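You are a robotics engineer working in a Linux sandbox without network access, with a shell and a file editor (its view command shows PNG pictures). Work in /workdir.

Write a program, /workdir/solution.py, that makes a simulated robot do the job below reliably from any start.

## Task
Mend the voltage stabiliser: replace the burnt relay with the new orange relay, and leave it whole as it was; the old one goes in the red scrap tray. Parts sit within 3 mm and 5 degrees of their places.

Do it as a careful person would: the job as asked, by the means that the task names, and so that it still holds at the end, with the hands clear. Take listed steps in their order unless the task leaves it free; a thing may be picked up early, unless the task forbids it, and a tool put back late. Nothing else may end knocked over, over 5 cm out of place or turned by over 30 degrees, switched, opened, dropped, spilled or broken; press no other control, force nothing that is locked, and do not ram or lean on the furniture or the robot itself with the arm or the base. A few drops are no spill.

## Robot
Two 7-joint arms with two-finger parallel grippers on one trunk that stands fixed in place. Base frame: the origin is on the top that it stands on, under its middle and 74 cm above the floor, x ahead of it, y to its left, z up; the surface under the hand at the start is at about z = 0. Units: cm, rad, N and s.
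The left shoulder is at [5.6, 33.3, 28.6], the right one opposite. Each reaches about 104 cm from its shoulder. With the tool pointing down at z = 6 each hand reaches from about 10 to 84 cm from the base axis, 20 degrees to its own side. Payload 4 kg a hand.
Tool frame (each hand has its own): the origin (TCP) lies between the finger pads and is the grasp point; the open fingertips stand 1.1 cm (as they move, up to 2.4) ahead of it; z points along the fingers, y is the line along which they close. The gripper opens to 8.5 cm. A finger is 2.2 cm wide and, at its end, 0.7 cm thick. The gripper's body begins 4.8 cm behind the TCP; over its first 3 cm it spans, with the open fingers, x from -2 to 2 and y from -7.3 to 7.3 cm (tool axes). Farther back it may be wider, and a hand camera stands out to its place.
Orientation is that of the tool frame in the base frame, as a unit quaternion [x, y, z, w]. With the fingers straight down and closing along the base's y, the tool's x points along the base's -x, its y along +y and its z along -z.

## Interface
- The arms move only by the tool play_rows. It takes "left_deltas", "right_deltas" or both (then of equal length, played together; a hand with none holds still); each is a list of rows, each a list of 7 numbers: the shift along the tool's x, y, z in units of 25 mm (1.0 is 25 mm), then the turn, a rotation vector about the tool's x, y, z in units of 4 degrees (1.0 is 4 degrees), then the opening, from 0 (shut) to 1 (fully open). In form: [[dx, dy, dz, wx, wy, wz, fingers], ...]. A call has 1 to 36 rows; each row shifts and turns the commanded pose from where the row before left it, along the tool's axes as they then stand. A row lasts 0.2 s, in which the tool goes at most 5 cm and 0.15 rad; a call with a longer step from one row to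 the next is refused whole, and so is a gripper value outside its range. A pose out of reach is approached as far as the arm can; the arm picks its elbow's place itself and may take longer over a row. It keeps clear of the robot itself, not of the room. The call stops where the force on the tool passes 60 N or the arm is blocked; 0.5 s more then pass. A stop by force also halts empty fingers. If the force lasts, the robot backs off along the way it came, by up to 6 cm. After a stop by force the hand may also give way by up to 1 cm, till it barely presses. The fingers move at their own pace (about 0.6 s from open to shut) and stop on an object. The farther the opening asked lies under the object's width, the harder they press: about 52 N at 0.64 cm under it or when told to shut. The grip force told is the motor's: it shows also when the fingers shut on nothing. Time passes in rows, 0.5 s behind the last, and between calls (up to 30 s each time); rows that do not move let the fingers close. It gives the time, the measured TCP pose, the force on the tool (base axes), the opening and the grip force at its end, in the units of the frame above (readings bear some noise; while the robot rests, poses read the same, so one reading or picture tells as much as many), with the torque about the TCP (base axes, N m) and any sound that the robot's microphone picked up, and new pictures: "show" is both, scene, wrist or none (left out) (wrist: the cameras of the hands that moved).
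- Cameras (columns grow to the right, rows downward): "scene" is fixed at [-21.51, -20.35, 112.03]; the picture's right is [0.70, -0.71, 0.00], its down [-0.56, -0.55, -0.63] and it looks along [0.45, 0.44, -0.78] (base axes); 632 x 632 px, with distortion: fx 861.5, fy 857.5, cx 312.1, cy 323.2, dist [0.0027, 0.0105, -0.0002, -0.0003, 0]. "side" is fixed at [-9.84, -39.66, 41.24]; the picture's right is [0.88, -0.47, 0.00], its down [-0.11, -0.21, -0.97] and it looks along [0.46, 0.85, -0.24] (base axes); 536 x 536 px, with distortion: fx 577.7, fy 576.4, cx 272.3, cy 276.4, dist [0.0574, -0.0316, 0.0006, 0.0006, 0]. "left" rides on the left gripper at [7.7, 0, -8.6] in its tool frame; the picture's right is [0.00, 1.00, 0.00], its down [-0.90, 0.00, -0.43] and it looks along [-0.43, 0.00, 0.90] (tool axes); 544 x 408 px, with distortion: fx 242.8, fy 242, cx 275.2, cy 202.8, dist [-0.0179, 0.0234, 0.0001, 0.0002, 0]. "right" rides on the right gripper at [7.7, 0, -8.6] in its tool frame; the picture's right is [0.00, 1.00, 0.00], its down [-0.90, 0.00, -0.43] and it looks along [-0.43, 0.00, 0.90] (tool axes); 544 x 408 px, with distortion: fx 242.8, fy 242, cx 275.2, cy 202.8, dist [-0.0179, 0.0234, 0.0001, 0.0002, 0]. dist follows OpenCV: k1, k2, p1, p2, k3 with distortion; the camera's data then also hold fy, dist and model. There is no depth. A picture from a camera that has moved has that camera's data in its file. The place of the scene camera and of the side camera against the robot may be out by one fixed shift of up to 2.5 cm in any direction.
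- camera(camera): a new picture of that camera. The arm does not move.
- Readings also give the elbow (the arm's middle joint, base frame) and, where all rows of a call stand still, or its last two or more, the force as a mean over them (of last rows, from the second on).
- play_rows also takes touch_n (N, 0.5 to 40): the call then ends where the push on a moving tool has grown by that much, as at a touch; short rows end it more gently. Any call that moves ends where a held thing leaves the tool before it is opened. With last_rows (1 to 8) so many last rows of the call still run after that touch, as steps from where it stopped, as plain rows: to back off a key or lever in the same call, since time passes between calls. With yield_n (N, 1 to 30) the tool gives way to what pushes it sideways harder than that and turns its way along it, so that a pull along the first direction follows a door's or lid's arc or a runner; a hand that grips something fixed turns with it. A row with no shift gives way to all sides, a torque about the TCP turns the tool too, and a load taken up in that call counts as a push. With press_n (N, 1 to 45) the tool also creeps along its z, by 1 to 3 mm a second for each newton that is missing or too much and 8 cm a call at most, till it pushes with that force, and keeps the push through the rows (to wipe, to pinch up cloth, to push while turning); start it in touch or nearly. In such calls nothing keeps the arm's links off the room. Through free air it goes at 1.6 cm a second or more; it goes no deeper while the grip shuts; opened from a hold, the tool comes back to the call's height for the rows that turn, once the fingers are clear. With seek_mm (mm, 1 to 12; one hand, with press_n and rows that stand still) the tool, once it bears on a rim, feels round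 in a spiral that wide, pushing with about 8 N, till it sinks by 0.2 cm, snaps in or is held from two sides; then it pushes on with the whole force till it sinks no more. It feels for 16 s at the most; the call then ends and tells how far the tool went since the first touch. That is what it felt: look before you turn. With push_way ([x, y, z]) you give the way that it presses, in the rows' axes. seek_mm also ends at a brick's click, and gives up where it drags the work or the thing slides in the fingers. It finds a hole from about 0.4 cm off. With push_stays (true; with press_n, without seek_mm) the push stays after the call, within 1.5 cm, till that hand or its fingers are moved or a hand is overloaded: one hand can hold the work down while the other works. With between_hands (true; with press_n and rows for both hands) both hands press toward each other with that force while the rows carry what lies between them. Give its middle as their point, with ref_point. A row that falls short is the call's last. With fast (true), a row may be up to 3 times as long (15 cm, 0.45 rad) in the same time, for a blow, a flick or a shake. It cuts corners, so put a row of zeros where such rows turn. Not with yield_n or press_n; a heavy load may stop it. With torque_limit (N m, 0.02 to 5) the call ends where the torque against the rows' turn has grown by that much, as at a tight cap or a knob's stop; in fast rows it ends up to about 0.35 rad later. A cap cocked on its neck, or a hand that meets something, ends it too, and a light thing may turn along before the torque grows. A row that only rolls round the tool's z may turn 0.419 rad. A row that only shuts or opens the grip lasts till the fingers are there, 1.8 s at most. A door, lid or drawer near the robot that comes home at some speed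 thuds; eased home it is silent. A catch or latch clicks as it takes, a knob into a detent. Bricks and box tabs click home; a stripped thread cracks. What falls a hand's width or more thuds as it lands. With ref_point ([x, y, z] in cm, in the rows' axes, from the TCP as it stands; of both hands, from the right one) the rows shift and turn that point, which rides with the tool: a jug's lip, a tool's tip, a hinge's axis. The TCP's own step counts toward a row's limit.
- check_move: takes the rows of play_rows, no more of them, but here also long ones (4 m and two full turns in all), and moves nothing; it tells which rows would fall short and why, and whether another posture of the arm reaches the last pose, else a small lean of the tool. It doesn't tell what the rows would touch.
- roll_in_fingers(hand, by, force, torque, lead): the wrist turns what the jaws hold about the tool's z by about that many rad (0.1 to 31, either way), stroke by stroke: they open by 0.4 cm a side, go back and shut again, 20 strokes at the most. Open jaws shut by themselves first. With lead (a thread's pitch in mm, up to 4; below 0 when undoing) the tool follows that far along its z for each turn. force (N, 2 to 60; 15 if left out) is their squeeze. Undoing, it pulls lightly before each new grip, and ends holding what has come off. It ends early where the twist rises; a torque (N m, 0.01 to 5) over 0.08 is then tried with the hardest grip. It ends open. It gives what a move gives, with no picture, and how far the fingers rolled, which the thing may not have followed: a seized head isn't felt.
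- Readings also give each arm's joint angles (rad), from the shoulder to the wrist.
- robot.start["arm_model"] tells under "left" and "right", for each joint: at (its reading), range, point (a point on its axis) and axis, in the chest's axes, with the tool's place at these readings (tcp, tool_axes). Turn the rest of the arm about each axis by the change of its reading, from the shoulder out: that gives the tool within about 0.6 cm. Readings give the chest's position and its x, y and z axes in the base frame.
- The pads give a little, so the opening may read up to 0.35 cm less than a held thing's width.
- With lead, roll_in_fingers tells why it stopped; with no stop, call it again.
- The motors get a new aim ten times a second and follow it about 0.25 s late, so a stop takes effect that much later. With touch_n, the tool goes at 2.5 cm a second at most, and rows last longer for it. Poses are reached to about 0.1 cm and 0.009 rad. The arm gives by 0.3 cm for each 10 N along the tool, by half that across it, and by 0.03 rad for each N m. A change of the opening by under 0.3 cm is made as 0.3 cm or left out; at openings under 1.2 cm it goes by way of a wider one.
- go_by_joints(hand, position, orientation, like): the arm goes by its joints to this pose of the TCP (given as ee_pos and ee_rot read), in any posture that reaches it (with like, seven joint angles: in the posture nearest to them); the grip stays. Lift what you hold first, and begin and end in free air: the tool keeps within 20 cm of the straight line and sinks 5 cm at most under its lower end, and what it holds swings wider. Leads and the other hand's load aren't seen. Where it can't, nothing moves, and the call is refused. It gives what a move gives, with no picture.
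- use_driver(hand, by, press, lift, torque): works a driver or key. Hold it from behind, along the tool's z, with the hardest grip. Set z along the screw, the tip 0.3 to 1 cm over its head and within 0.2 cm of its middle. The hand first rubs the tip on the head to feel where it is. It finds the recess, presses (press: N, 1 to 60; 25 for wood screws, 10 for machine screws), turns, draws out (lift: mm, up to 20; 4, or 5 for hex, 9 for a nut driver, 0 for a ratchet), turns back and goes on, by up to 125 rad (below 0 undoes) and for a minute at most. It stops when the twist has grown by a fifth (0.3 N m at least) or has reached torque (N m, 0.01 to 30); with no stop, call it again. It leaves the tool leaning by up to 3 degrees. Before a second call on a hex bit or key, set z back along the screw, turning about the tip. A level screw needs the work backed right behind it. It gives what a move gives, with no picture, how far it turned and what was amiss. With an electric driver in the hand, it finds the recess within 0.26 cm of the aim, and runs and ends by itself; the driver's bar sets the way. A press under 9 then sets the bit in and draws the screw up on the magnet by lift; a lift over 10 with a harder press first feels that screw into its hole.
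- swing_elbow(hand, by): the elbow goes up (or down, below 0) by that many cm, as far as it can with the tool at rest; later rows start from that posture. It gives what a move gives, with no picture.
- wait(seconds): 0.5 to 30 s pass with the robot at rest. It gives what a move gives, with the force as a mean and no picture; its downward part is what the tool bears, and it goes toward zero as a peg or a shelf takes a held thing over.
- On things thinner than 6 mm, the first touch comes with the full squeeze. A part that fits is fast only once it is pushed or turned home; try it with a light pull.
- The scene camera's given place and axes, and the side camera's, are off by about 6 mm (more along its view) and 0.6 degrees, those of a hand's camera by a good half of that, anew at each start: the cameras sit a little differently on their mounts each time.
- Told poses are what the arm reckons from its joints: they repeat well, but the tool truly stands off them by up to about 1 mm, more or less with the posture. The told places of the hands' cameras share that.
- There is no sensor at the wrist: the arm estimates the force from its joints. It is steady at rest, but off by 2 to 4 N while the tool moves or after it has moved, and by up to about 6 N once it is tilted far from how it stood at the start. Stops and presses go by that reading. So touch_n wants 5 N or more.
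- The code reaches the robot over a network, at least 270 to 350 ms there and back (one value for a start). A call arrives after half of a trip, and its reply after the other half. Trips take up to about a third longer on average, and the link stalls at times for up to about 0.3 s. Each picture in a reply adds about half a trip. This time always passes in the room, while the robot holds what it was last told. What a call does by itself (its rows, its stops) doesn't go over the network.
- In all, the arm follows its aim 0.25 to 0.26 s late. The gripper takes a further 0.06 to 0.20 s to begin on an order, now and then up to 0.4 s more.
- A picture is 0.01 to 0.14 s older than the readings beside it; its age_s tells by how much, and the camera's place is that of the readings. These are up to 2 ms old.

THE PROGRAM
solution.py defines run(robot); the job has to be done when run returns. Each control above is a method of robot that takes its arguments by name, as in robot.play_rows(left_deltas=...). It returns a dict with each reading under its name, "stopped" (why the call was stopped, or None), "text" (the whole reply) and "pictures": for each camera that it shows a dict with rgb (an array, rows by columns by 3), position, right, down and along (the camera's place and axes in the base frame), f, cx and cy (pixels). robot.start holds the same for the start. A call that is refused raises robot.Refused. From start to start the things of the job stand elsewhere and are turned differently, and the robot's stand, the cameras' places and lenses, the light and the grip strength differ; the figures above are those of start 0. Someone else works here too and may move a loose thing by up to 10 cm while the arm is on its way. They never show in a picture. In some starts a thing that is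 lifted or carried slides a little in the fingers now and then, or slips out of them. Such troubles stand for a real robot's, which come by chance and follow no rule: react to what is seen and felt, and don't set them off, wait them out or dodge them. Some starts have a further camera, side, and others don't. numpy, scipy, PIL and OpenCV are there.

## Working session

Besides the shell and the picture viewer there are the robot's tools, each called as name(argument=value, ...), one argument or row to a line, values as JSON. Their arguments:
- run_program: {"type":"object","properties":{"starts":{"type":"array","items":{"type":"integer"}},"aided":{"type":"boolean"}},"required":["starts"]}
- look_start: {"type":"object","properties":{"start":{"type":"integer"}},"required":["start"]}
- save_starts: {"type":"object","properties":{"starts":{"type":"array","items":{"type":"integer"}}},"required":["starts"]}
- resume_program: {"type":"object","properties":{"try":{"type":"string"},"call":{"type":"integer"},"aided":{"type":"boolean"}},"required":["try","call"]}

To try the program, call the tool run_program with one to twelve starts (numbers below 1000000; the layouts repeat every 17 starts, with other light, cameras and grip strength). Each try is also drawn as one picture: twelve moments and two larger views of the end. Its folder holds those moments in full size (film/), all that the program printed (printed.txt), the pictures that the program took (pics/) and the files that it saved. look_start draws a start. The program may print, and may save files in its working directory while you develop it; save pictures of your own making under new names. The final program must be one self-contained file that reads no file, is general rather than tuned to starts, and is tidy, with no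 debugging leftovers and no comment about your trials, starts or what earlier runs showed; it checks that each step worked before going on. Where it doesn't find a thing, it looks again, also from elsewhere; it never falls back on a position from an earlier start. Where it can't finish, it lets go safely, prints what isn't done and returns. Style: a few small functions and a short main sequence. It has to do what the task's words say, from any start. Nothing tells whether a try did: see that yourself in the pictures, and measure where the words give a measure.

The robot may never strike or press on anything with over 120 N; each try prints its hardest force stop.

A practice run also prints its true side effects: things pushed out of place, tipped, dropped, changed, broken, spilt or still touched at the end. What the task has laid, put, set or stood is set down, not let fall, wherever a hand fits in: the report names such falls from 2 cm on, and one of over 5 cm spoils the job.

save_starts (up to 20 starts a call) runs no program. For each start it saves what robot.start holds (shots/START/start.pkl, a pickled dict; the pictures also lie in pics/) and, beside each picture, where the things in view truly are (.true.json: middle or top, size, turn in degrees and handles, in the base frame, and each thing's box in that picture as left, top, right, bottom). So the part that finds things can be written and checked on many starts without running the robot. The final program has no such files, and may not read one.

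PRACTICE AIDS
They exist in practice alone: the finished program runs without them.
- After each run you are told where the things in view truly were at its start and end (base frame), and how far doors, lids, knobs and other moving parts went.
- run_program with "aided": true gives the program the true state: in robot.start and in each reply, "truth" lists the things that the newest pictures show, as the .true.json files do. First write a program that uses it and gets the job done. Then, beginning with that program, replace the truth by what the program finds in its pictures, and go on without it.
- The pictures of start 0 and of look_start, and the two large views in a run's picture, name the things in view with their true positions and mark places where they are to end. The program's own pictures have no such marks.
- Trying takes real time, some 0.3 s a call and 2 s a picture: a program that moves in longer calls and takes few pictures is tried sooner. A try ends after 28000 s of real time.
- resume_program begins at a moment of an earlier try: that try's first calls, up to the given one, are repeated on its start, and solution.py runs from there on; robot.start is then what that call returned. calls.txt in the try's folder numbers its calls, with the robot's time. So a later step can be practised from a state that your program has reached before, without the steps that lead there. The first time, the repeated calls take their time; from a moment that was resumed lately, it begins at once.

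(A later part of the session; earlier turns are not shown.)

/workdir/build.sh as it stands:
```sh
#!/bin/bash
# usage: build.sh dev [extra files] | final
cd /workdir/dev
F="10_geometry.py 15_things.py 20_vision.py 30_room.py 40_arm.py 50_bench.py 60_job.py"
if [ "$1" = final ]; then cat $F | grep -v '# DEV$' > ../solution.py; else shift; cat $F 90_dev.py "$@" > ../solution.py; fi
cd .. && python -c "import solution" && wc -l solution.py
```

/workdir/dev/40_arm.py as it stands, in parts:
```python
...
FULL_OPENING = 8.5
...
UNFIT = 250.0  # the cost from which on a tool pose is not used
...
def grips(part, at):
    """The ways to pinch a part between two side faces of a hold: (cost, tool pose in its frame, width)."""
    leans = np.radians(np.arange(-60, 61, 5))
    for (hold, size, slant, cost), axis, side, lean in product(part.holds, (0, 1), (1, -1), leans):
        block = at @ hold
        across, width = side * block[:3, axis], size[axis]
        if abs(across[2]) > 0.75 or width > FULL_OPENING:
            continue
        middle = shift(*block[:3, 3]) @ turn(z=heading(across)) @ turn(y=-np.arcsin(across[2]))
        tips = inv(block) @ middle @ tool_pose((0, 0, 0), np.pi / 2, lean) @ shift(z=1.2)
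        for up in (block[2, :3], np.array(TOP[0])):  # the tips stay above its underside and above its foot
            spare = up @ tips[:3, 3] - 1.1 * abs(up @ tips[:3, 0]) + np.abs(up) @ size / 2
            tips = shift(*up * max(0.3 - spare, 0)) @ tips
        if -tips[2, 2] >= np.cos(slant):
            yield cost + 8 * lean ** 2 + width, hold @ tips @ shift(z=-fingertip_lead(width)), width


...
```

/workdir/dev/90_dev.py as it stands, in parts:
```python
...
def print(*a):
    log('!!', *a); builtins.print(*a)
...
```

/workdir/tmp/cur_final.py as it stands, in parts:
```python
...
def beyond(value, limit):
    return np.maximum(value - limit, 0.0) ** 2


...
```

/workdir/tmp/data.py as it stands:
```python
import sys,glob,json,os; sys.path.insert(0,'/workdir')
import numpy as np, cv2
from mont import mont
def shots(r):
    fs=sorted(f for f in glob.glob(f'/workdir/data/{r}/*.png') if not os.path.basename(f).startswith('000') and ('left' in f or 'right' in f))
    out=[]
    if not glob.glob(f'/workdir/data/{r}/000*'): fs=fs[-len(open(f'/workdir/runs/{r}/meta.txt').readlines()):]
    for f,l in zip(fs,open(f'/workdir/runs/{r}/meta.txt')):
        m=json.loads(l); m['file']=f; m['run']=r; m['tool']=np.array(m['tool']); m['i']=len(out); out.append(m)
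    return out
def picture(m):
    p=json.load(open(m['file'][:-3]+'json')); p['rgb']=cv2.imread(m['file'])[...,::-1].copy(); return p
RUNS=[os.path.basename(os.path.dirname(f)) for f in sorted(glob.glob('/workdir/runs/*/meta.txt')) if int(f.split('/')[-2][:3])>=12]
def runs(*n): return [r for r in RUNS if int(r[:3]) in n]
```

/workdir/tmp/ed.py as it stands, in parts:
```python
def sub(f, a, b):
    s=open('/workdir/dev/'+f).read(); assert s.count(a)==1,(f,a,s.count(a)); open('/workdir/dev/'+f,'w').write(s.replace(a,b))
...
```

```bash
cd /workdir && for s in 6 11; do echo "--- $s"; awk '$2>=20 && $2<=22' runs/062_start$s/joints.txt | cut -c1-170 | head -24; done; cat mont.py; cat tmp/maps.py | head -40
```

```text
--- 6
178.5 20 [41.1  -0.65 14.48 -2.61 -0.09] [ 0.61  0.41 -0.1   1.94  0.14  0.73  2.46]  
182.1 20 [41.58 -0.64  7.61 -2.62 -0.09] [ 0.62  0.55 -0.08  2.    0.18  0.52  2.42]  
184.0 21 [41.55 -0.64  7.58 -2.62 -0.09] [ 0.62  0.55 -0.08  2.01  0.18  0.52  2.42]  
186.6 21 [41.57 -0.65  9.7  -2.62 -0.09] [ 0.6   0.5  -0.1   1.99  0.18  0.58  2.43]  
187.9 21 [41.58 -0.65 13.59 -2.62 -0.09] [ 0.6   0.43 -0.1   1.94  0.14  0.7   2.47]  
196.5 21 [27.46 -0.37 23.37 -1.09 -1.28] [ 1.34  0.86  0.44  1.83  0.5   1.63 -0.3 ]  
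198.8 21 [27.65 -0.38 22.06  2.24  2.04] [ 1.53  1.1   0.66  1.83  0.46  1.56 -0.93]  
202.4 21 [27.57 -0.38 19.37 -0.63 -0.84] [ 1.31  1.06  0.29  1.81  0.57  1.67 -1.2 ]  
208.0 21 [27.67 -0.38 16.08  2.65  2.44] [ 1.3   1.15  0.29  1.78  0.55  1.63 -1.23]  stopped in row 24 (left hand): the force on the tool changed by as much as was asked
209.2 21 [27.67 -0.38 16.08  2.65  2.44] [ 1.3   1.15  0.29  1.78  0.55  1.63 -1.23]  
210.9 21 [28.6  -0.51 16.06 -2.72 -3.05] [ 1.33  1.16  0.27  1.67  0.52  1.72 -1.2 ]  
212.6 21 [28.56 -0.5  22.08  1.99  1.66] [ 1.34  1.03  0.29  1.72  0.56  1.79 -1.14]  
214.2 21 [28.56 -0.5  22.03 -2.73 -3.05] [ 1.34  1.03  0.29  1.72  0.56  1.79 -1.15]  
234.3 22 [28.56 -0.5  22.04  2.77  2.44] [ 1.34  1.03  0.29  1.72  0.56  1.79 -1.15]  
235.9 22 [28.56 -0.51 28.1   1.2   0.87] [ 1.35  0.9   0.31  1.74  0.61  1.88 -1.08]  
236.9 22 [28.56 -0.51 28.06  2.77  2.44] [ 1.35  0.9   0.31  1.74  0.61  1.88 -1.08]  
251.7 22 [28.56 -0.51 28.07  2.77  2.44] [ 1.35  0.9   0.31  1.74  0.61  1.88 -1.08]  
253.0 22 [28.57 -0.5  29.95  1.99  1.66] [ 1.35  0.86  0.31  1.74  0.62  1.91 -1.05]  
254.0 22 [28.57 -0.5  29.93 -2.72 -3.05] [ 1.35  0.86  0.31  1.74  0.62  1.91 -1.05]  
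268.4 22 [28.57 -0.5  29.94  2.77  2.44] [ 1.35  0.86  0.31  1.74  0.62  1.91 -1.05]  
269.5 22 [28.57 -0.51 30.03  2.77  2.44] [ 1.35  0.86  0.31  1.74  0.63  1.91 -1.05]  
270.5 22 [28.57 -0.51 30.03 -2.72 -3.05] [ 1.35  0.86  0.31  1.74  0.63  1.91 -1.05]  
285.1 22 [28.57 -0.51 30.03  2.77  2.44] [ 1.35  0.86  0.31  1.74  0.63  1.91 -1.05]  
286.1 22 [28.57 -0.51 30.03  2.77  2.44] [ 1.35  0.86  0.31  1.74  0.63  1.91 -1.05]  
--- 11
194.7 20 [28.84  0.12 13.7  -0.29  0.18] [-0.17  0.14  0.02  2.4  -0.15  0.44  0.5 ]  
198.3 20 [29.88  0.11  6.75 -0.28  0.18] [-0.23  0.4  -0.07  2.47 -0.24  0.12  0.58]  
200.2 21 [29.84  0.11  6.77 -0.28  0.18] [-0.24  0.39 -0.08  2.47 -0.24  0.12  0.58]  
202.8 21 [29.83  0.11  8.91 -0.28  0.17] [-0.19  0.32 -0.03  2.44 -0.22  0.22  0.55]  
204.0 21 [29.82  0.11 12.74 -0.28  0.17] [-0.15  0.19  0.03  2.39 -0.16  0.4   0.49]  
212.9 21 [35.26 -0.7  22.16 -2.47  0.02] [-0.98  0.91 -1.42  2.3  -0.12  0.41  3.05]  
214.7 21 [35.25 -0.7  22.14 -1.96  0.44] [-1.15  1.77 -1.38  2.39  0.33  0.27  3.08]  
217.7 21 [35.22 -0.7  19.32  1.18 -2.69] [-1.17  1.87 -1.34  2.36  0.52  0.33  2.98]  
223.3 21 [35.15 -0.7  16.11  0.96 -2.91] [-1.21  2.01 -1.33  2.32  0.77  0.43  2.83]  stopped in row 23 (left hand): the force on the tool changed by as much as was asked
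224.5 21 [35.15 -0.7  16.11  0.96 -2.91] [-1.21  2.01 -1.33  2.32  0.77  0.43  2.83]  
226.1 21 [32.93 -0.62 16.1   1.1  -2.69] [-1.33  2.03 -1.37  2.29  0.71  0.59  2.87]  
227.7 21 [32.92 -0.62 22.14  1.1  -2.69] [-1.27  1.9  -1.51  2.35  0.63  0.51  2.75]  
229.5 21 [32.94 -0.62 22.09  0.88 -2.91] [-1.27  1.91 -1.51  2.35  0.63  0.52  2.75]  
249.2 22 [32.94 -0.62 22.09  0.88 -2.91] [-1.27  1.91 -1.51  2.35  0.63  0.52  2.75]  
251.2 22 [32.93 -0.62 28.12  1.1  -2.69] [-1.23  1.78 -1.67  2.38  0.54  0.46  2.63]  
252.2 22 [32.95 -0.62 28.12  0.88 -2.91] [-1.23  1.78 -1.67  2.38  0.54  0.46  2.63]  
254.2 22 [32.99 -0.62 31.91  0.99 -2.8 ] [-1.19  2.13 -1.69  2.35  0.46  0.49  2.95]  stopped in row 5 (left hand): the arm was blocked (upper arm on something outside); 
255.2 22 [33.   -0.62 31.91  0.99 -2.81] [-1.19  2.13 -1.69  2.35  0.46  0.49  2.95]  
256.2 22 [33.   -0.62 31.91  0.99 -2.81] [-1.19  2.13 -1.69  2.35  0.46  0.49  2.95]  
257.3 22 [33.01 -0.62 31.91  0.99 -2.81] [-1.19  2.13 -1.69  2.35  0.46  0.49  2.95]  
259.4 22 [33.09 -0.61 31.87  1.06 -2.73] [-1.19  2.12 -1.68  2.33  0.43  0.5   3.01]  stopped in row 2 (left hand): the arm was blocked (upper arm on something outside); 
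260.4 22 [33.09 -0.61 31.87  1.06 -2.73] [-1.19  2.12 -1.68  2.33  0.43  0.5   3.01]  
261.5 22 [33.09 -0.61 31.87  1.06 -2.73] [-1.19  2.12 -1.68  2.33  0.43  0.5   3.01]  
262.5 22 [33.09 -0.61 31.87  1.06 -2.73] [-1.19  2.12 -1.68  2.33  0.43  0.5   3.01]  
from PIL import Image, ImageDraw
def mont(ims,out,cols,scale=1,labels=None):
    ims=[Image.open(i) if isinstance(i,str) else (i if isinstance(i,Image.Image) else Image.fromarray(i)) for i in ims]
    w=int(max(i.width for i in ims)*scale);h=int(max(i.height for i in ims)*scale)
    rows=(len(ims)+cols-1)//cols
    M=Image.new('RGB',(w*cols,h*rows))
    for k,i in enumerate(ims):
        j=i.convert('RGB').resize((int(i.width*scale),int(i.height*scale)),Image.LANCZOS)
        if labels: ImageDraw.Draw(j).text((3,3),str(labels[k]),fill=(255,255,0))
        M.paste(j,((k%cols)*w,(k//cols)*h))
    M.save(out)
import sys,pickle; sys.path.insert(0,'/workdir')
from data import *
import solution as s
from solution import *
from vis import FA, sheet
import builtins; print=builtins.print; s.log=lambda *a: None
class R:
    Refused=KeyError
    start=pickle.load(open('/workdir/shots/5/start.pkl','rb'))
    def check_move(s,**k): return {}
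TH={t.name:t for t in (STABILISER,TRAY,NEW,BURNT,COVER)}
def sview(m):
    a=FA(); a.mount_error=np.array(m['mount']); a.m=m; return View(a,picture(m),{TH[n]:np.array(p) for n,p in m['loose'].items()})
def bench_at(r,i):
    S=shots(r); b=Bench(R()); b.arm,b.idle_arm=b.idle_arm,b.arm
    b.heights,b.bare=map_table([sview(m) for m in S[:5] if m["tag"].startswith("survey")])
    for m in (S[11],S[i]):
        b.loose={}
        for n,p in m['loose'].items(): b.note(TH[n],np.array(p))
    return b,S
def mapim(room):
    im=cv2.applyColorMap(np.uint8(room.heights.clip(0,27)*9),cv2.COLORMAP_JET); im[room.bare]=255
    im[::10,::10]=0
    return cv2.resize(im[::-1,:30:-1],None,fx=4,fy=4,interpolation=0)
if __name__=='__main__':
    ims=[]
    for r in runs(*map(int,sys.argv[1:])):
        if len(shots(r))>10: b,S=bench_at(r,11); ims+=[mapim(b.room())]
    sheet(ims+[cv2.imread(S[1]['file']),cv2.imread(S[3]['file'])],3)
```

```bash
cd /workdir && PYTHONPATH=tmp python - <<'E'
from data import *
ims=[]
for r in ('062_start6','062_start11','062_start8'):
    S=shots(r); print(r,len(S))
    ims+=[cv2.imread(S[i]['file']) for i in (14,16,18)]
cv2.imwrite('tmp/a.png',np.vstack([np.hstack(ims[i:i+3]) for i in (0,3,6)]))
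E
```

```text
Traceback (most recent call last):
  File "<stdin>", line 1, in <module>
  File "/workdir/tmp/data.py", line 2, in <module>
    import numpy as np, cv2
ModuleNotFoundError: No module named 'cv2'
```

View /workdir/tmp/a.png

```text
The path /workdir/tmp/a.png does not exist. Please provide a valid path.
```

View /workdir/tmp/a.png

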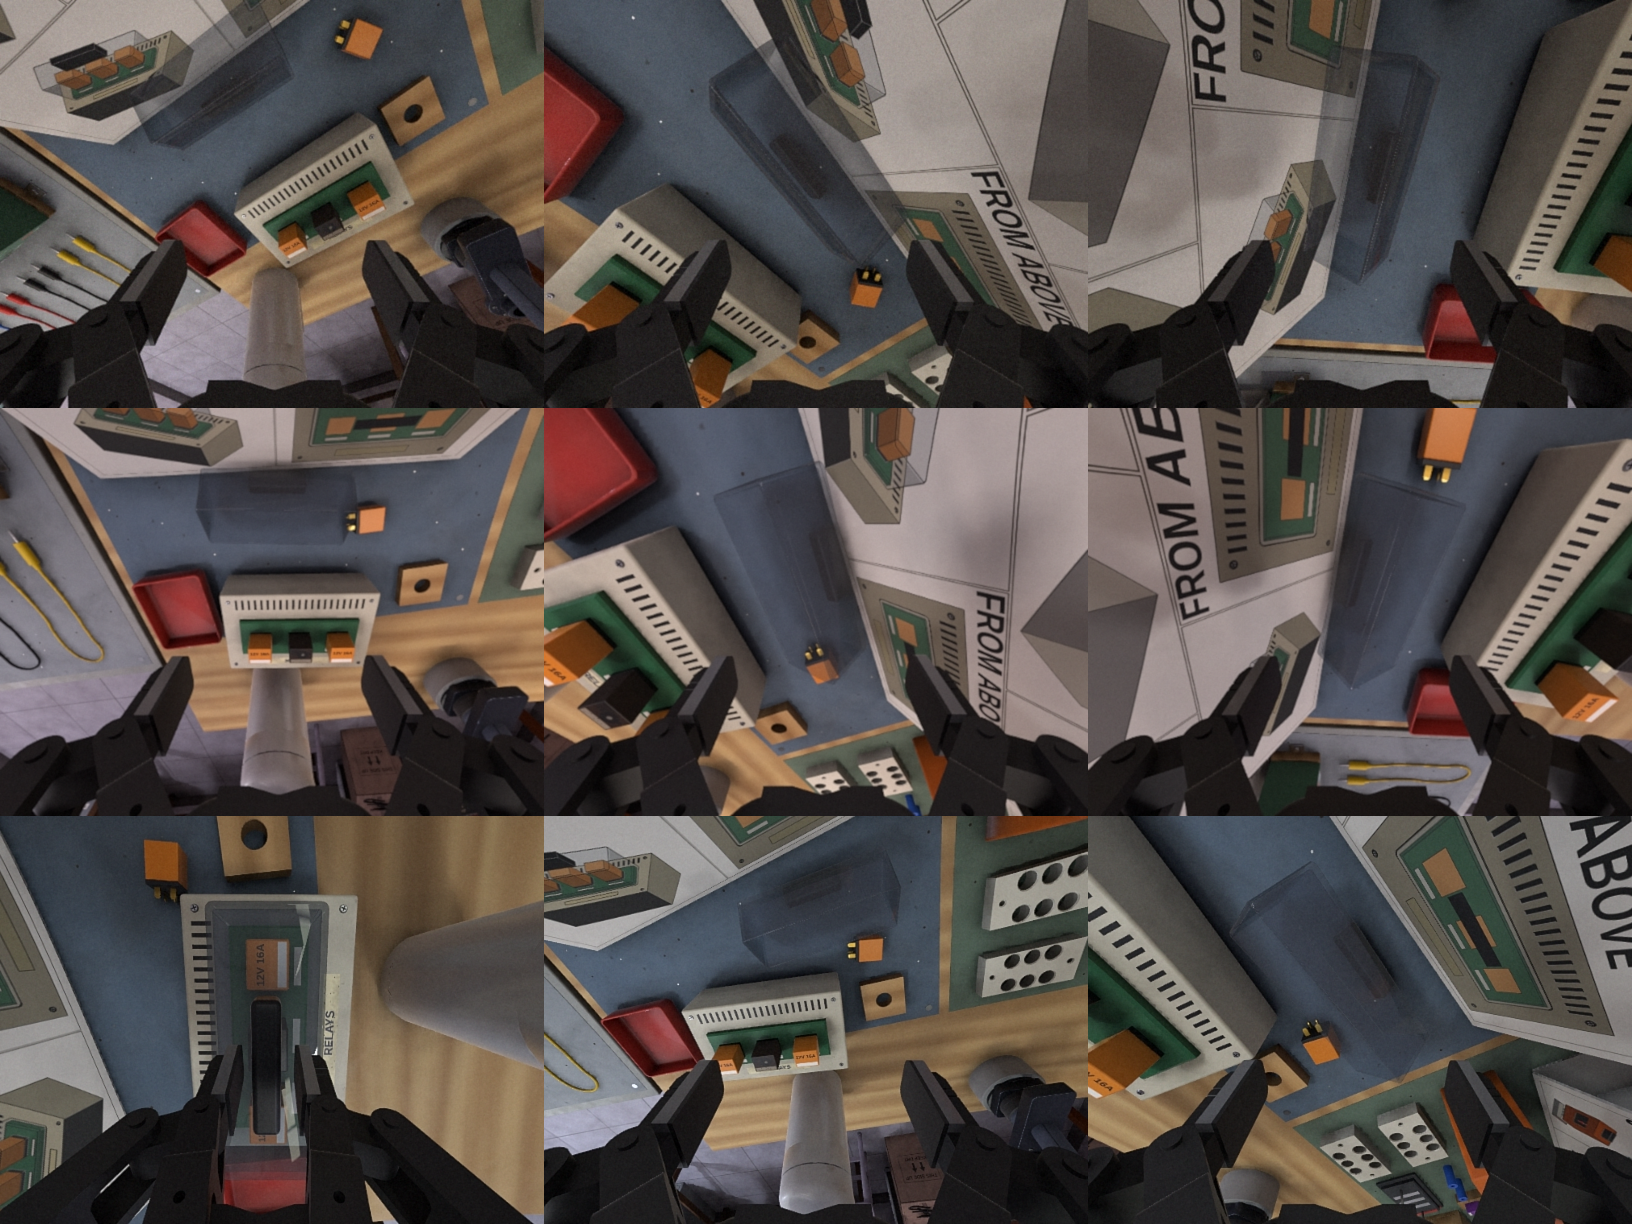

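```bash
cd /workdir && for d in runs/*; do if ! grep -q "DEV harness: lets\|DROP" $d/solution.py 2>/dev/null; then n=$(grep -c "cover has left" $d/printed.txt 2>/dev/null); m=$(grep -c "relay has left" $d/printed.txt 2>/dev/null); echo "$d $n $m $(tail -1 $d/printed.txt | cut -c1-60)"; fi; done > tmp/slips.txt; wc -l tmp/slips.txt; awk '$2>0' tmp/slips.txt; echo; awk '$3>0' tmp/slips.txt | wc -l; grep -n "def cost" -A14 dev/40_arm.py; cat tmp/ed.py tmp/vis.py
```

```text
150 tmp/slips.txt
runs/020_start37 1 0 Not done: fit the cover.
runs/022_start25 1 0 Not done: fit the cover.
runs/042_start52 1 1 The stabiliser is mended.
runs/047_start65 2 0 The stabiliser is mended.
runs/055_start78 1 6 The stabiliser is mended.
runs/055_start82 1 0 The stabiliser is mended.
runs/056_start207 1 2 The stabiliser is mended.
runs/057_start207 1 0 The stabiliser is mended.
runs/058_start312 1 1 Not done: put the cover back.

13
131:    def cost(self, room, tools):
132-        """A cost for tool poses: strain, and nearness to things, to the table and to earlier mishaps."""
133-        heights = ball_places(tools, HAND)[..., 2] - HAND[:, 3]
134-        costs = 10 * beyond(1.5, heights).sum(axis=1) + 0.1 * beyond(17.0, heights[:, -1])
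135-        if (costs >= UNFIT).all():
136-            return costs
137-        for mishap in self.mishaps:
138-            distance, angle = apart(tools, mishap)
139-            same_pinch = (distance < 3.5) & (np.abs(tools[:, :3, 1] @ mishap[:3, 1]) > 0.9)
140-            costs += 15 * (distance < HOVER + 1) * (angle < 0.4) + 20 * same_pinch
141-        costs += room.crowding(tools, HAND) + 0.2 * room.crowding(tools, FINGERTIPS)
142-        return costs + self.strain(room, tools)
143-
144-    def polar(self, tool):
145-        """A tool pose as radius, bearing and height about the arm's foot, twist and lean."""
def sub(f, a, b):
    s=open('/workdir/dev/'+f).read(); assert s.count(a)==1,(f,a,s.count(a)); open('/workdir/dev/'+f,'w').write(s.replace(a,b))
def between(f, a, b, new):
    s=open('/workdir/dev/'+f).read(); i=s.index(a); j=s.index(b,i) if b else len(s); open('/workdir/dev/'+f,'w').write(s[:i]+new+s[j:])
import sys,time; sys.path.insert(0,'/workdir/tmp')
from data import *
for f in ('10_geometry','15_things','20_vision','30_room'): exec(compile(open(f'/workdir/dev/{f}.py').read(),f,'exec'))
np.set_printoptions(precision=2,suppress=True,linewidth=200)
class FA:
    def __init__(s): s.mount_error=np.zeros(6)
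    def pose(s): return s.m['tool']
    def read(s,n): return s.m['opening']
    def view(s,m): s.m=m; v=View(s,picture(m),{}); v.m=m; return v
def case(m):
    k=m['known']['voltage stabiliser']; return flat(*k['centre'][:2],np.radians(k['yaw']+180))
def err(P,T): return np.r_[P[:3,3]-T[:3,3],np.degrees(Rotation.from_matrix(P[:3,:3]@T[:3,:3].T).as_rotvec())]
def draw(v,items,k=2,crop=None):
    im=np.where(np.isnan(v.colours[...,:3]),v.rgb*0.6+(90,0,90),v.rgb); im=cv2.resize(np.uint8(im.clip(0,255))[...,::-1],None,fx=k,fy=k,interpolation=cv2.INTER_CUBIC)
    for shape,P in items:
        pts=v.profiles(shape,P[None],np.zeros(1))[3]
        for u in v.pixels(pts): cv2.circle(im,tuple(np.int32(np.clip((u+0.5)*k-0.5,-999,9999)*16).tolist()),12,(0,255,0),-1,cv2.LINE_AA,4)
    if crop: im=cv2.getRectSubPix(im,(crop,crop),tuple(map(float,v.pixels(v.seen(items[0][1])[:3,3])*k)))
    return im
def sheet(ims,cols,labels=None,scale=1,out='/workdir/tmp/m.png'):
    for i,t in enumerate(ims): cv2.imwrite(f'/workdir/tmp/t{i}.png',t)
    mont([f'/workdir/tmp/t{i}.png' for i in range(len(ims))],out,cols,scale,labels)
def true(m,n):
    x=m['known'][n]; P=shift(*x['centre'])@turn(z=np.radians(x['yaw']))@turn(x=np.radians(90*round(x['tilt']/90)))
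    return P@shift(z={'clear cover':2.7,'voltage stabiliser':-3.9,'red scrap tray':-1.5}.get(n,0.45 if x['tilt']>45 else 0.4))
def calibrated(r):
    S=shots(r); a=FA(); V=[a.view(m) for m in S if m['tag'] in('survey','study')]
    if len(V)>4:
        MS=(.35,.35,.35,.007,.007,.007)
        P=refine(V[4:],STABILISER.rough,case(S[3]),WITH_MOUNT,(1.2,0.6)); refine(V,STABILISER.fine,P,WITH_MOUNT,(0.4,0.4))
    return S,a
CAL=[r for r in RUNS if any(m['tag']=='study' for m in shots(r))]

def view(m):
    a=FA(); a.mount_error=np.array(m['mount']); return a.view(m)
```

```bash
cd /workdir/tmp && python - <<'E'
from ed import *
sub('40_arm.py','''0.1 * beyond(17.0, heights[:, -1])
''','''0.1 * beyond(17.0, heights[:, -1])
        costs += UNFIT * (np.abs(tools[:, 2, 1]) > 0.75)  # one finger above the other
''')
sub('40_arm.py','if abs(across[2]) > 0.75 or width > FULL_OPENING:','if abs(across[2]) > 0.75 or width > FULL_OPENING:')
E
cd .. && ./build.sh dev x_cov.py x_tru.py
```

```text
1268 solution.py
```

run_program(
  starts=[6,11,3,14,16],
  aided=true,
)

```text
start 6: the program ran to its end; ended at 952 s after 426 calls; force stops 0; side effects: stab cover was dropped, not set down; picture: runs/063_start6/film.png
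truly, at the start (base frame, cm): voltage stabiliser middle [20.0, 14.3, 3.9], turned -92.0 degrees; orange relay middle [20.1, 19.3, 9.1], turned 88.0 degrees; orange relay middle [19.8, 9.4, 9.1], turned 88.0 degrees; orange relay middle [33.2, 1.0, 1.2], turned -55.0 degrees; clear cover middle [20.0, 14.3, 10.8], turned -92.0 degrees; burnt relay middle [20.0, 14.3, 9.1], turned 88.0 degrees; red scrap tray top [23.3, 35.0, 0.4], turned 90.0 degrees; leaflet middle [49.4, 11.2, 13.3], turned -96.0 degrees; yellow banana plug middle [35.7, 53.2, 0.6], turned 90.0 degrees; relay block middle [21.8, -1.0, 0.8], turned -90.0 degrees; yellow banana plug middle [35.7, 58.4, 0.6], turned 90.0 degrees; orange pack cover middle [41.3, -20.5, 6.6], turned -90.0 degrees; black banana plug middle [35.7, 65.2, 0.6], turned 90.0 degrees; wiring chart middle [60.0, 73.8, 13.3], turned -90.0 degrees; black banana plug middle [35.7, 70.4, 0.6], turned 90.0 degrees; yellow banana lead middle [23.5, 55.8, 0.3]
truly, at the end (base frame, cm): voltage stabiliser middle [20.1, 14.4, 3.9], turned -91.0 degrees; orange relay middle [20.2, 19.4, 9.1], turned 89.0 degrees; orange relay middle [20.0, 9.4, 9.1], turned 89.0 degrees; orange relay middle [33.2, 1.0, 1.2], turned -55.0 degrees; clear cover middle [20.1, 14.4, 10.8], turned 89.0 degrees; burnt relay middle [20.1, 14.4, 9.1], turned 89.0 degrees; red scrap tray top [22.6, 35.3, 0.4], turned 87.0 degrees; relay block middle [21.8, -1.0, 0.8], turned -90.0 degrees; red scrap tray middle [22.6, 35.3, 1.5], turned -93.0 degrees; teal cell middle [26.6, -50.8, 3.8], turned -60.0 degrees; leaflet middle [49.5, 10.9, 13.3], turned -96.0 degrees; blue spacer middle [32.3, -37.5, 1.5], turned 90.0 degrees; teal cell middle [22.0, -50.8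, 3.8], turned 160.0 degrees; teal cell middle [26.6, -55.0, 3.8], turned 80.0 degrees; fuse block middle [34.8, -43.7, 0.7], turned -90.0 degrees; black thumb nut middle [38.3, -38.0, 0.8], turned 90.0 degrees
Trouble: the cover has left the fingers.
Trouble: the cover is not where it was.
Trouble: the cover has left the fingers.
Trouble: the left hand did not get to its place (stopped in row 18 (left hand): the arm was blocked (forearm on something outside); the commanded pose is now the measured one).
Trouble: the left hand did not get to its place (stopped in row 24 (left hand): the arm was blocked (hand on something outside); the commanded pose is now the measured one).
Trouble: the cover has left the fingers.
Trouble: the cover has left the fingers.
The stabiliser is mended.

start 11: the program ran to its end; ended at 1212 s after 624 calls; force stops 0; side effects: stab cover was dropped, not set down; picture: runs/063_start11/film.png
truly, at the start (base frame, cm): voltage stabiliser middle [20.0, 27.8, 3.9], turned -98.0 degrees; orange relay middle [20.7, 32.7, 9.1], turned 82.0 degrees; orange relay middle [19.2, 22.8, 9.1], turned 82.0 degrees; orange relay middle [32.4, 17.5, 1.2], turned -2.0 degrees; clear cover middle [20.0, 27.8, 10.8], turned -98.0 degrees; burnt relay middle [20.0, 27.8, 9.1], turned 82.0 degrees; red scrap tray top [23.3, 45.0, 0.4], turned 90.0 degrees; orange pack cover middle [41.3, -10.5, 6.6], turned -90.0 degrees; cell holder middle [31.3, -10.5, 0.9], turned -90.0 degrees; relay block middle [21.8, 9.0, 0.8], turned -90.0 degrees; leaflet middle [49.3, 26.4, 13.3], turned -97.0 degrees; cell holder middle [21.8, -10.5, 0.9], turned -90.0 degrees; black thumb nut middle [38.3, -22.5, 0.8], turned 90.0 degrees; blue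 spacer middle [32.3, -22.5, 1.5], turned 90.0 degrees; red scrap tray middle [23.3, 45.0, 1.5], turned -90.0 degrees; yellow banana plug middle [35.7, 63.2, 0.6], turned 90.0 degrees
truly, at the end (base frame, cm): voltage stabiliser middle [20.0, 27.8, 3.9], turned -98.0 degrees; orange relay middle [20.7, 32.7, 9.1], turned 82.0 degrees; orange relay middle [19.2, 22.8, 9.1], turned 82.0 degrees; orange relay middle [32.1, 16.1, 1.2], turned -2.0 degrees; clear cover middle [37.5, 21.5, 3.6], turned 83.0 degrees; burnt relay middle [20.0, 27.8, 9.1], turned 82.0 degrees; red scrap tray top [22.5, 45.3, 0.4], turned 87.0 degrees; leaflet middle [49.7, 26.4, 13.3], turned -97.0 degrees; teal cell middle [26.6, -40.8, 3.8], turned -60.0 degrees; teal cell middle [26.6, -45.0, 3.8], turned 80.0 degrees; relay block middle [21.8, 9.0, 0.8], turned -90.0 degrees; teal cell middle [26.6, -49.2, 3.8], turned 10.0 degrees; teal cell middle [22.0, -40.8, 3.8], turned 160.0 degrees; teal cell middle [22.0, -45.0, 3.8], turned 90.0 degrees; green contact board middle [36.0, -45.0, 2.1], turned -90.0 degrees; cell block middle [24.3, -45.0, 1.2], turned -90.0 degrees
Trouble: the cover has left the fingers.
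Trouble: the cover has left the fingers.
Trouble: the cover has left the fingers.
Trouble: the cover cannot be moved from where it seems to be.
Trouble: the cover cannot be moved from where it seems to be.
Trouble: the cover cannot be moved from where it seems to be.
Trouble: the cover cannot be moved from where it seems to be.
Trouble: the cover cannot be moved from where it seems to be.
Trouble: the cover cannot be moved from where it seems to be.
Trouble: the cover cannot be moved from where it seems to be.
Trouble: the cover cannot be moved from where it seems to be.
Trouble: the cover cannot be moved from where it seems to be.
Trouble: the cover cannot be moved from where it seems to be.
Trouble: the cover cannot be moved from where it seems to be.
Trouble: the cover cannot be moved from where it seems to be.
Trouble: the cover cannot be moved from where it seems to be.
Trouble: the cover cannot be moved from where it seems to be.
Trouble: the cover cannot be moved from where it seems to be.
Trouble: the cover cannot be moved from where it seems to be.
Trouble: the cover cannot be moved from where it seems to be.
Trouble: the cover cannot be moved from where it seems to be.
Trouble: the cover cannot be moved from where it seems to be.
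Not done: take the cover off; put the cover back.

start 3: the program ran to its end; ended at 1151 s after 585 calls; force stops 0; side effects: stab cover was dropped, not set down; picture: runs/063_start3/film.png
truly, at the start (base frame, cm): voltage stabiliser middle [19.4, 18.7, 3.9], turned -93.0 degrees; orange relay middle [19.7, 23.7, 9.1], turned 87.0 degrees; orange relay middle [19.2, 13.8, 9.1], turned 87.0 degrees; orange relay middle [26.3, -5.4, 1.2], turned 51.0 degrees; clear cover middle [19.4, 18.7, 10.8], turned -93.0 degrees; burnt relay middle [19.4, 18.7, 9.1], turned 87.0 degrees; red scrap tray top [23.3, 40.0, 0.4], turned 90.0 degrees; leaflet middle [51.3, 19.9, 13.3], turned -77.0 degrees; yellow banana plug middle [35.7, 58.2, 0.6], turned 90.0 degrees; yellow banana plug middle [35.7, 63.4, 0.6], turned 90.0 degrees; orange pack cover middle [41.3, -15.5, 6.6], turned -90.0 degrees; black banana plug middle [35.7, 70.2, 0.6], turned 90.0 degrees; relay block middle [21.8, 4.0, 0.8], turned -90.0 degrees; yellow banana lead middle [23.5, 60.8, 0.3]; red scrap tray middle [23.3, 40.0, 1.5], turned -90.0 degrees
truly, at the end (base frame, cm): voltage stabiliser middle [19.4, 18.7, 3.9], turned -93.0 degrees; orange relay middle [19.7, 23.7, 9.1], turned 87.0 degrees; orange relay middle [19.2, 13.8, 9.1], turned 87.0 degrees; orange relay middle [26.3, -5.4, 1.2], turned 51.0 degrees; clear cover middle [40.6, 16.6, 3.6], turned 103.0 degrees; burnt relay middle [19.4, 18.7, 9.1], turned 87.0 degrees; red scrap tray top [23.3, 40.0, 0.4], turned 90.0 degrees; leaflet middle [51.6, 20.0, 13.3], turned -77.0 degrees; teal cell middle [26.6, -45.8, 3.8], turned -60.0 degrees; teal cell middle [26.6, -50.0, 3.8], turned 80.0 degrees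; teal cell middle [22.0, -45.8, 3.8], turned 160.0 degrees; teal cell middle [22.0, -50.0, 3.8], turned 90.0 degrees; teal cell middle [26.6, -54.2, 3.8], turned 10.0 degrees; relay block middle [21.8, 4.0, 0.8], turned -90.0 degrees; fuse block middle [34.8, -38.7, 0.7], turned -90.0 degrees; green contact board middle [36.0, -50.0, 2.1], turned -90.0 degrees
Trouble: the cover has left the fingers.
Trouble: the cover has left the fingers.
Trouble: the cover has left the fingers.
Trouble: the cover cannot be moved from where it seems to be.
Trouble: the cover cannot be moved from where it seems to be.
Trouble: the cover cannot be moved from where it seems to be.
Trouble: the cover cannot be moved from where it seems to be.
Trouble: the cover cannot be moved from where it seems to be.
Trouble: the cover cannot be moved from where it seems to be.
Trouble: the cover cannot be moved from where it seems to be.
Trouble: the cover cannot be moved from where it seems to be.
Trouble: the cover cannot be moved from where it seems to be.
Trouble: the cover cannot be moved from where it seems to be.
Trouble: the cover cannot be moved from where it seems to be.
Trouble: the cover cannot be moved from where it seems to be.
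Trouble: the cover cannot be moved from where it seems to be.
Trouble: the cover cannot be moved from where it seems to be.
Trouble: the cover cannot be moved from where it seems to be.
Trouble: the cover cannot be moved from where it seems to be.
Trouble: the cover cannot be moved from where it seems to be.
Trouble: the cover cannot be moved from where it seems to be.
Trouble: the cover cannot be moved from where it seems to be.
Not done: take the cover off; put the cover back.

start 14: the program ran to its end; ended at 706 s after 332 calls; force stops 0; side effects: none; picture: runs/063_start14/film.png
truly, at the start (base frame, cm): voltage stabiliser middle [18.6, 20.0, 3.9], turned -92.0 degrees; orange relay middle [18.8, 25.0, 9.1], turned 88.0 degrees; orange relay middle [18.5, 15.0, 9.1], turned 88.0 degrees; orange relay middle [12.5, -1.9, 1.2], turned -81.0 degrees; clear cover middle [18.6, 20.0, 10.8], turned -92.0 degrees; burnt relay middle [18.6, 20.0, 9.1], turned 88.0 degrees; red scrap tray top [37.9, 31.0, 0.4], turned 4.0 degrees; orange pack cover middle [46.3, -15.5, 6.6], turned -90.0 degrees; relay block middle [26.8, 4.0, 0.8], turned -90.0 degrees; cell holder middle [36.3, -15.5, 0.9], turned -90.0 degrees; cell holder middle [26.8, -15.5, 0.9], turned -90.0 degrees; leaflet middle [59.3, 23.3, 13.3], turned -100.0 degrees; yellow banana plug middle [40.7, 58.2, 0.6], turned 90.0 degrees; yellow banana plug middle [40.7, 63.4, 0.6], turned 90.0 degrees; red scrap tray middle [37.9, 31.0, 1.5], turned -176.0 degrees; yellow banana lead middle [28.5, 60.8, 0.3]
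truly, at the end (base frame, cm): voltage stabiliser middle [18.6, 20.0, 3.9], turned -92.0 degrees; orange relay middle [18.8, 25.0, 9.1], turned 88.0 degrees; orange relay middle [18.5, 15.0, 9.1], turned 88.0 degrees; orange relay middle [12.5, -1.9, 1.2], turned -81.0 degrees; clear cover middle [18.6, 20.0, 10.8], turned 88.0 degrees; burnt relay middle [18.6, 20.0, 9.1], turned 88.0 degrees; red scrap tray top [39.1, 32.1, 0.4], turned 6.0 degrees; teal cell middle [31.6, -45.8, 3.8], turned -60.0 degrees; teal cell middle [27.0, -45.8, 3.8], turned 160.0 degrees; teal cell middle [31.6, -50.0, 3.8], turned 80.0 degrees; teal cell middle [27.0, -50.0, 3.8], turned 90.0 degrees; relay block middle [26.8, -0.2, 0.8], turned -96.0 degrees; teal cell middle [31.6, -54.2, 3.8], turned 10.0 degrees; blue spacer middle [37.3, -32.5, 1.5], turned 90.0 degrees; red scrap tray middle [39.1, 32.1, 1.5], turned -174.0 degrees; cell block middle [29.3, -50.0, 1.2], turned -90.0 degrees
Trouble: the cover has left the fingers.
Trouble: the cover has left the fingers.
Trouble: the cover has left the fingers.
Trouble: the cover has left the fingers.
Trouble: the cover has left the fingers.
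Trouble: the cover has left the fingers.
The stabiliser is mended.

start 16: the program ran to its end; ended at 979 s after 510 calls; force stops 0; side effects: none; picture: runs/063_start16/film.png
truly, at the start (base frame, cm): voltage stabiliser middle [28.6, 28.2, 3.9], turned -85.0 degrees; orange relay middle [28.1, 33.2, 9.1], turned 95.0 degrees; orange relay middle [29.0, 23.2, 9.1], turned 95.0 degrees; orange relay middle [40.3, 19.5, 1.2], turned -108.0 degrees; clear cover middle [28.6, 28.2, 10.8], turned -85.0 degrees; burnt relay middle [28.6, 28.2, 9.1], turned 95.0 degrees; red scrap tray top [28.3, 45.0, 0.4], turned 90.0 degrees; leaflet middle [54.9, 24.1, 13.3], turned -89.0 degrees; orange pack cover middle [46.3, -10.5, 6.6], turned -90.0 degrees; yellow banana plug middle [40.7, 63.2, 0.6], turned 90.0 degrees; relay block middle [26.8, 9.0, 0.8], turned -90.0 degrees; cell holder middle [36.3, -10.5, 0.9], turned -90.0 degrees; yellow banana plug middle [40.7, 68.4, 0.6], turned 90.0 degrees; red scrap tray middle [28.3, 45.0, 1.5], turned -90.0 degrees; cell holder middle [26.8, -10.5, 0.9], turned -90.0 degrees; yellow banana lead middle [28.5, 65.8, 0.3]
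truly, at the end (base frame, cm): voltage stabiliser middle [28.6, 28.2, 3.9], turned -85.0 degrees; orange relay middle [28.1, 33.2, 9.1], turned 95.0 degrees; orange relay middle [29.0, 23.2, 9.1], turned 95.0 degrees; orange relay middle [38.5, 19.9, 1.2], turned -129.0 degrees; clear cover middle [43.5, 18.8, 3.6], turned 91.0 degrees; burnt relay middle [28.6, 28.2, 9.1], turned 95.0 degrees; red scrap tray top [28.3, 45.0, 0.4], turned 90.0 degrees; leaflet middle [55.0, 24.1, 13.3], turned -89.0 degrees; teal cell middle [31.6, -40.8, 3.8], turned -60.0 degrees; teal cell middle [31.6, -45.0, 3.8], turned 80.0 degrees; teal cell middle [27.0, -40.8, 3.8], turned 160.0 degrees; teal cell middle [27.0, -45.0, 3.8], turned 90.0 degrees; red scrap tray middle [28.3, 45.0, 1.5], turned -90.0 degrees; teal cell middle [31.6, -49.2, 3.8], turned 10.0 degrees; cell block middle [29.3, -45.0, 1.2], turned -90.0 degrees; green contact board middle [41.0, -45.0, 2.1], turned -90.0 degrees
Trouble: the cover has left the fingers.
Trouble: the cover has left the fingers.
Trouble: the cover cannot be moved from where it seems to be.
Trouble: the cover cannot be moved from where it seems to be.
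Trouble: the cover cannot be moved from where it seems to be.
Trouble: the cover cannot be moved from where it seems to be.
Trouble: the cover cannot be moved from where it seems to be.
Trouble: the cover cannot be moved from where it seems to be.
Trouble: the cover cannot be moved from where it seems to be.
Trouble: the cover cannot be moved from where it seems to be.
Trouble: the cover cannot be moved from where it seems to be.
Trouble: the cover cannot be moved from where it seems to be.
Trouble: the cover cannot be moved from where it seems to be.
Trouble: the cover cannot be moved from where it seems to be.
Trouble: the cover cannot be moved from where it seems to be.
Trouble: the cover cannot be moved from where it seems to be.
Trouble: the cover cannot be moved from where it seems to be.
Trouble: the cover cannot be moved from where it seems to be.
Trouble: the cover cannot be moved from where it seems to be.
Trouble: the cover cannot be moved from where it seems to be.
Trouble: the cover cannot be moved from where it seems to be.
Not done: put the cover back; take the cover off; put the cover back.
```

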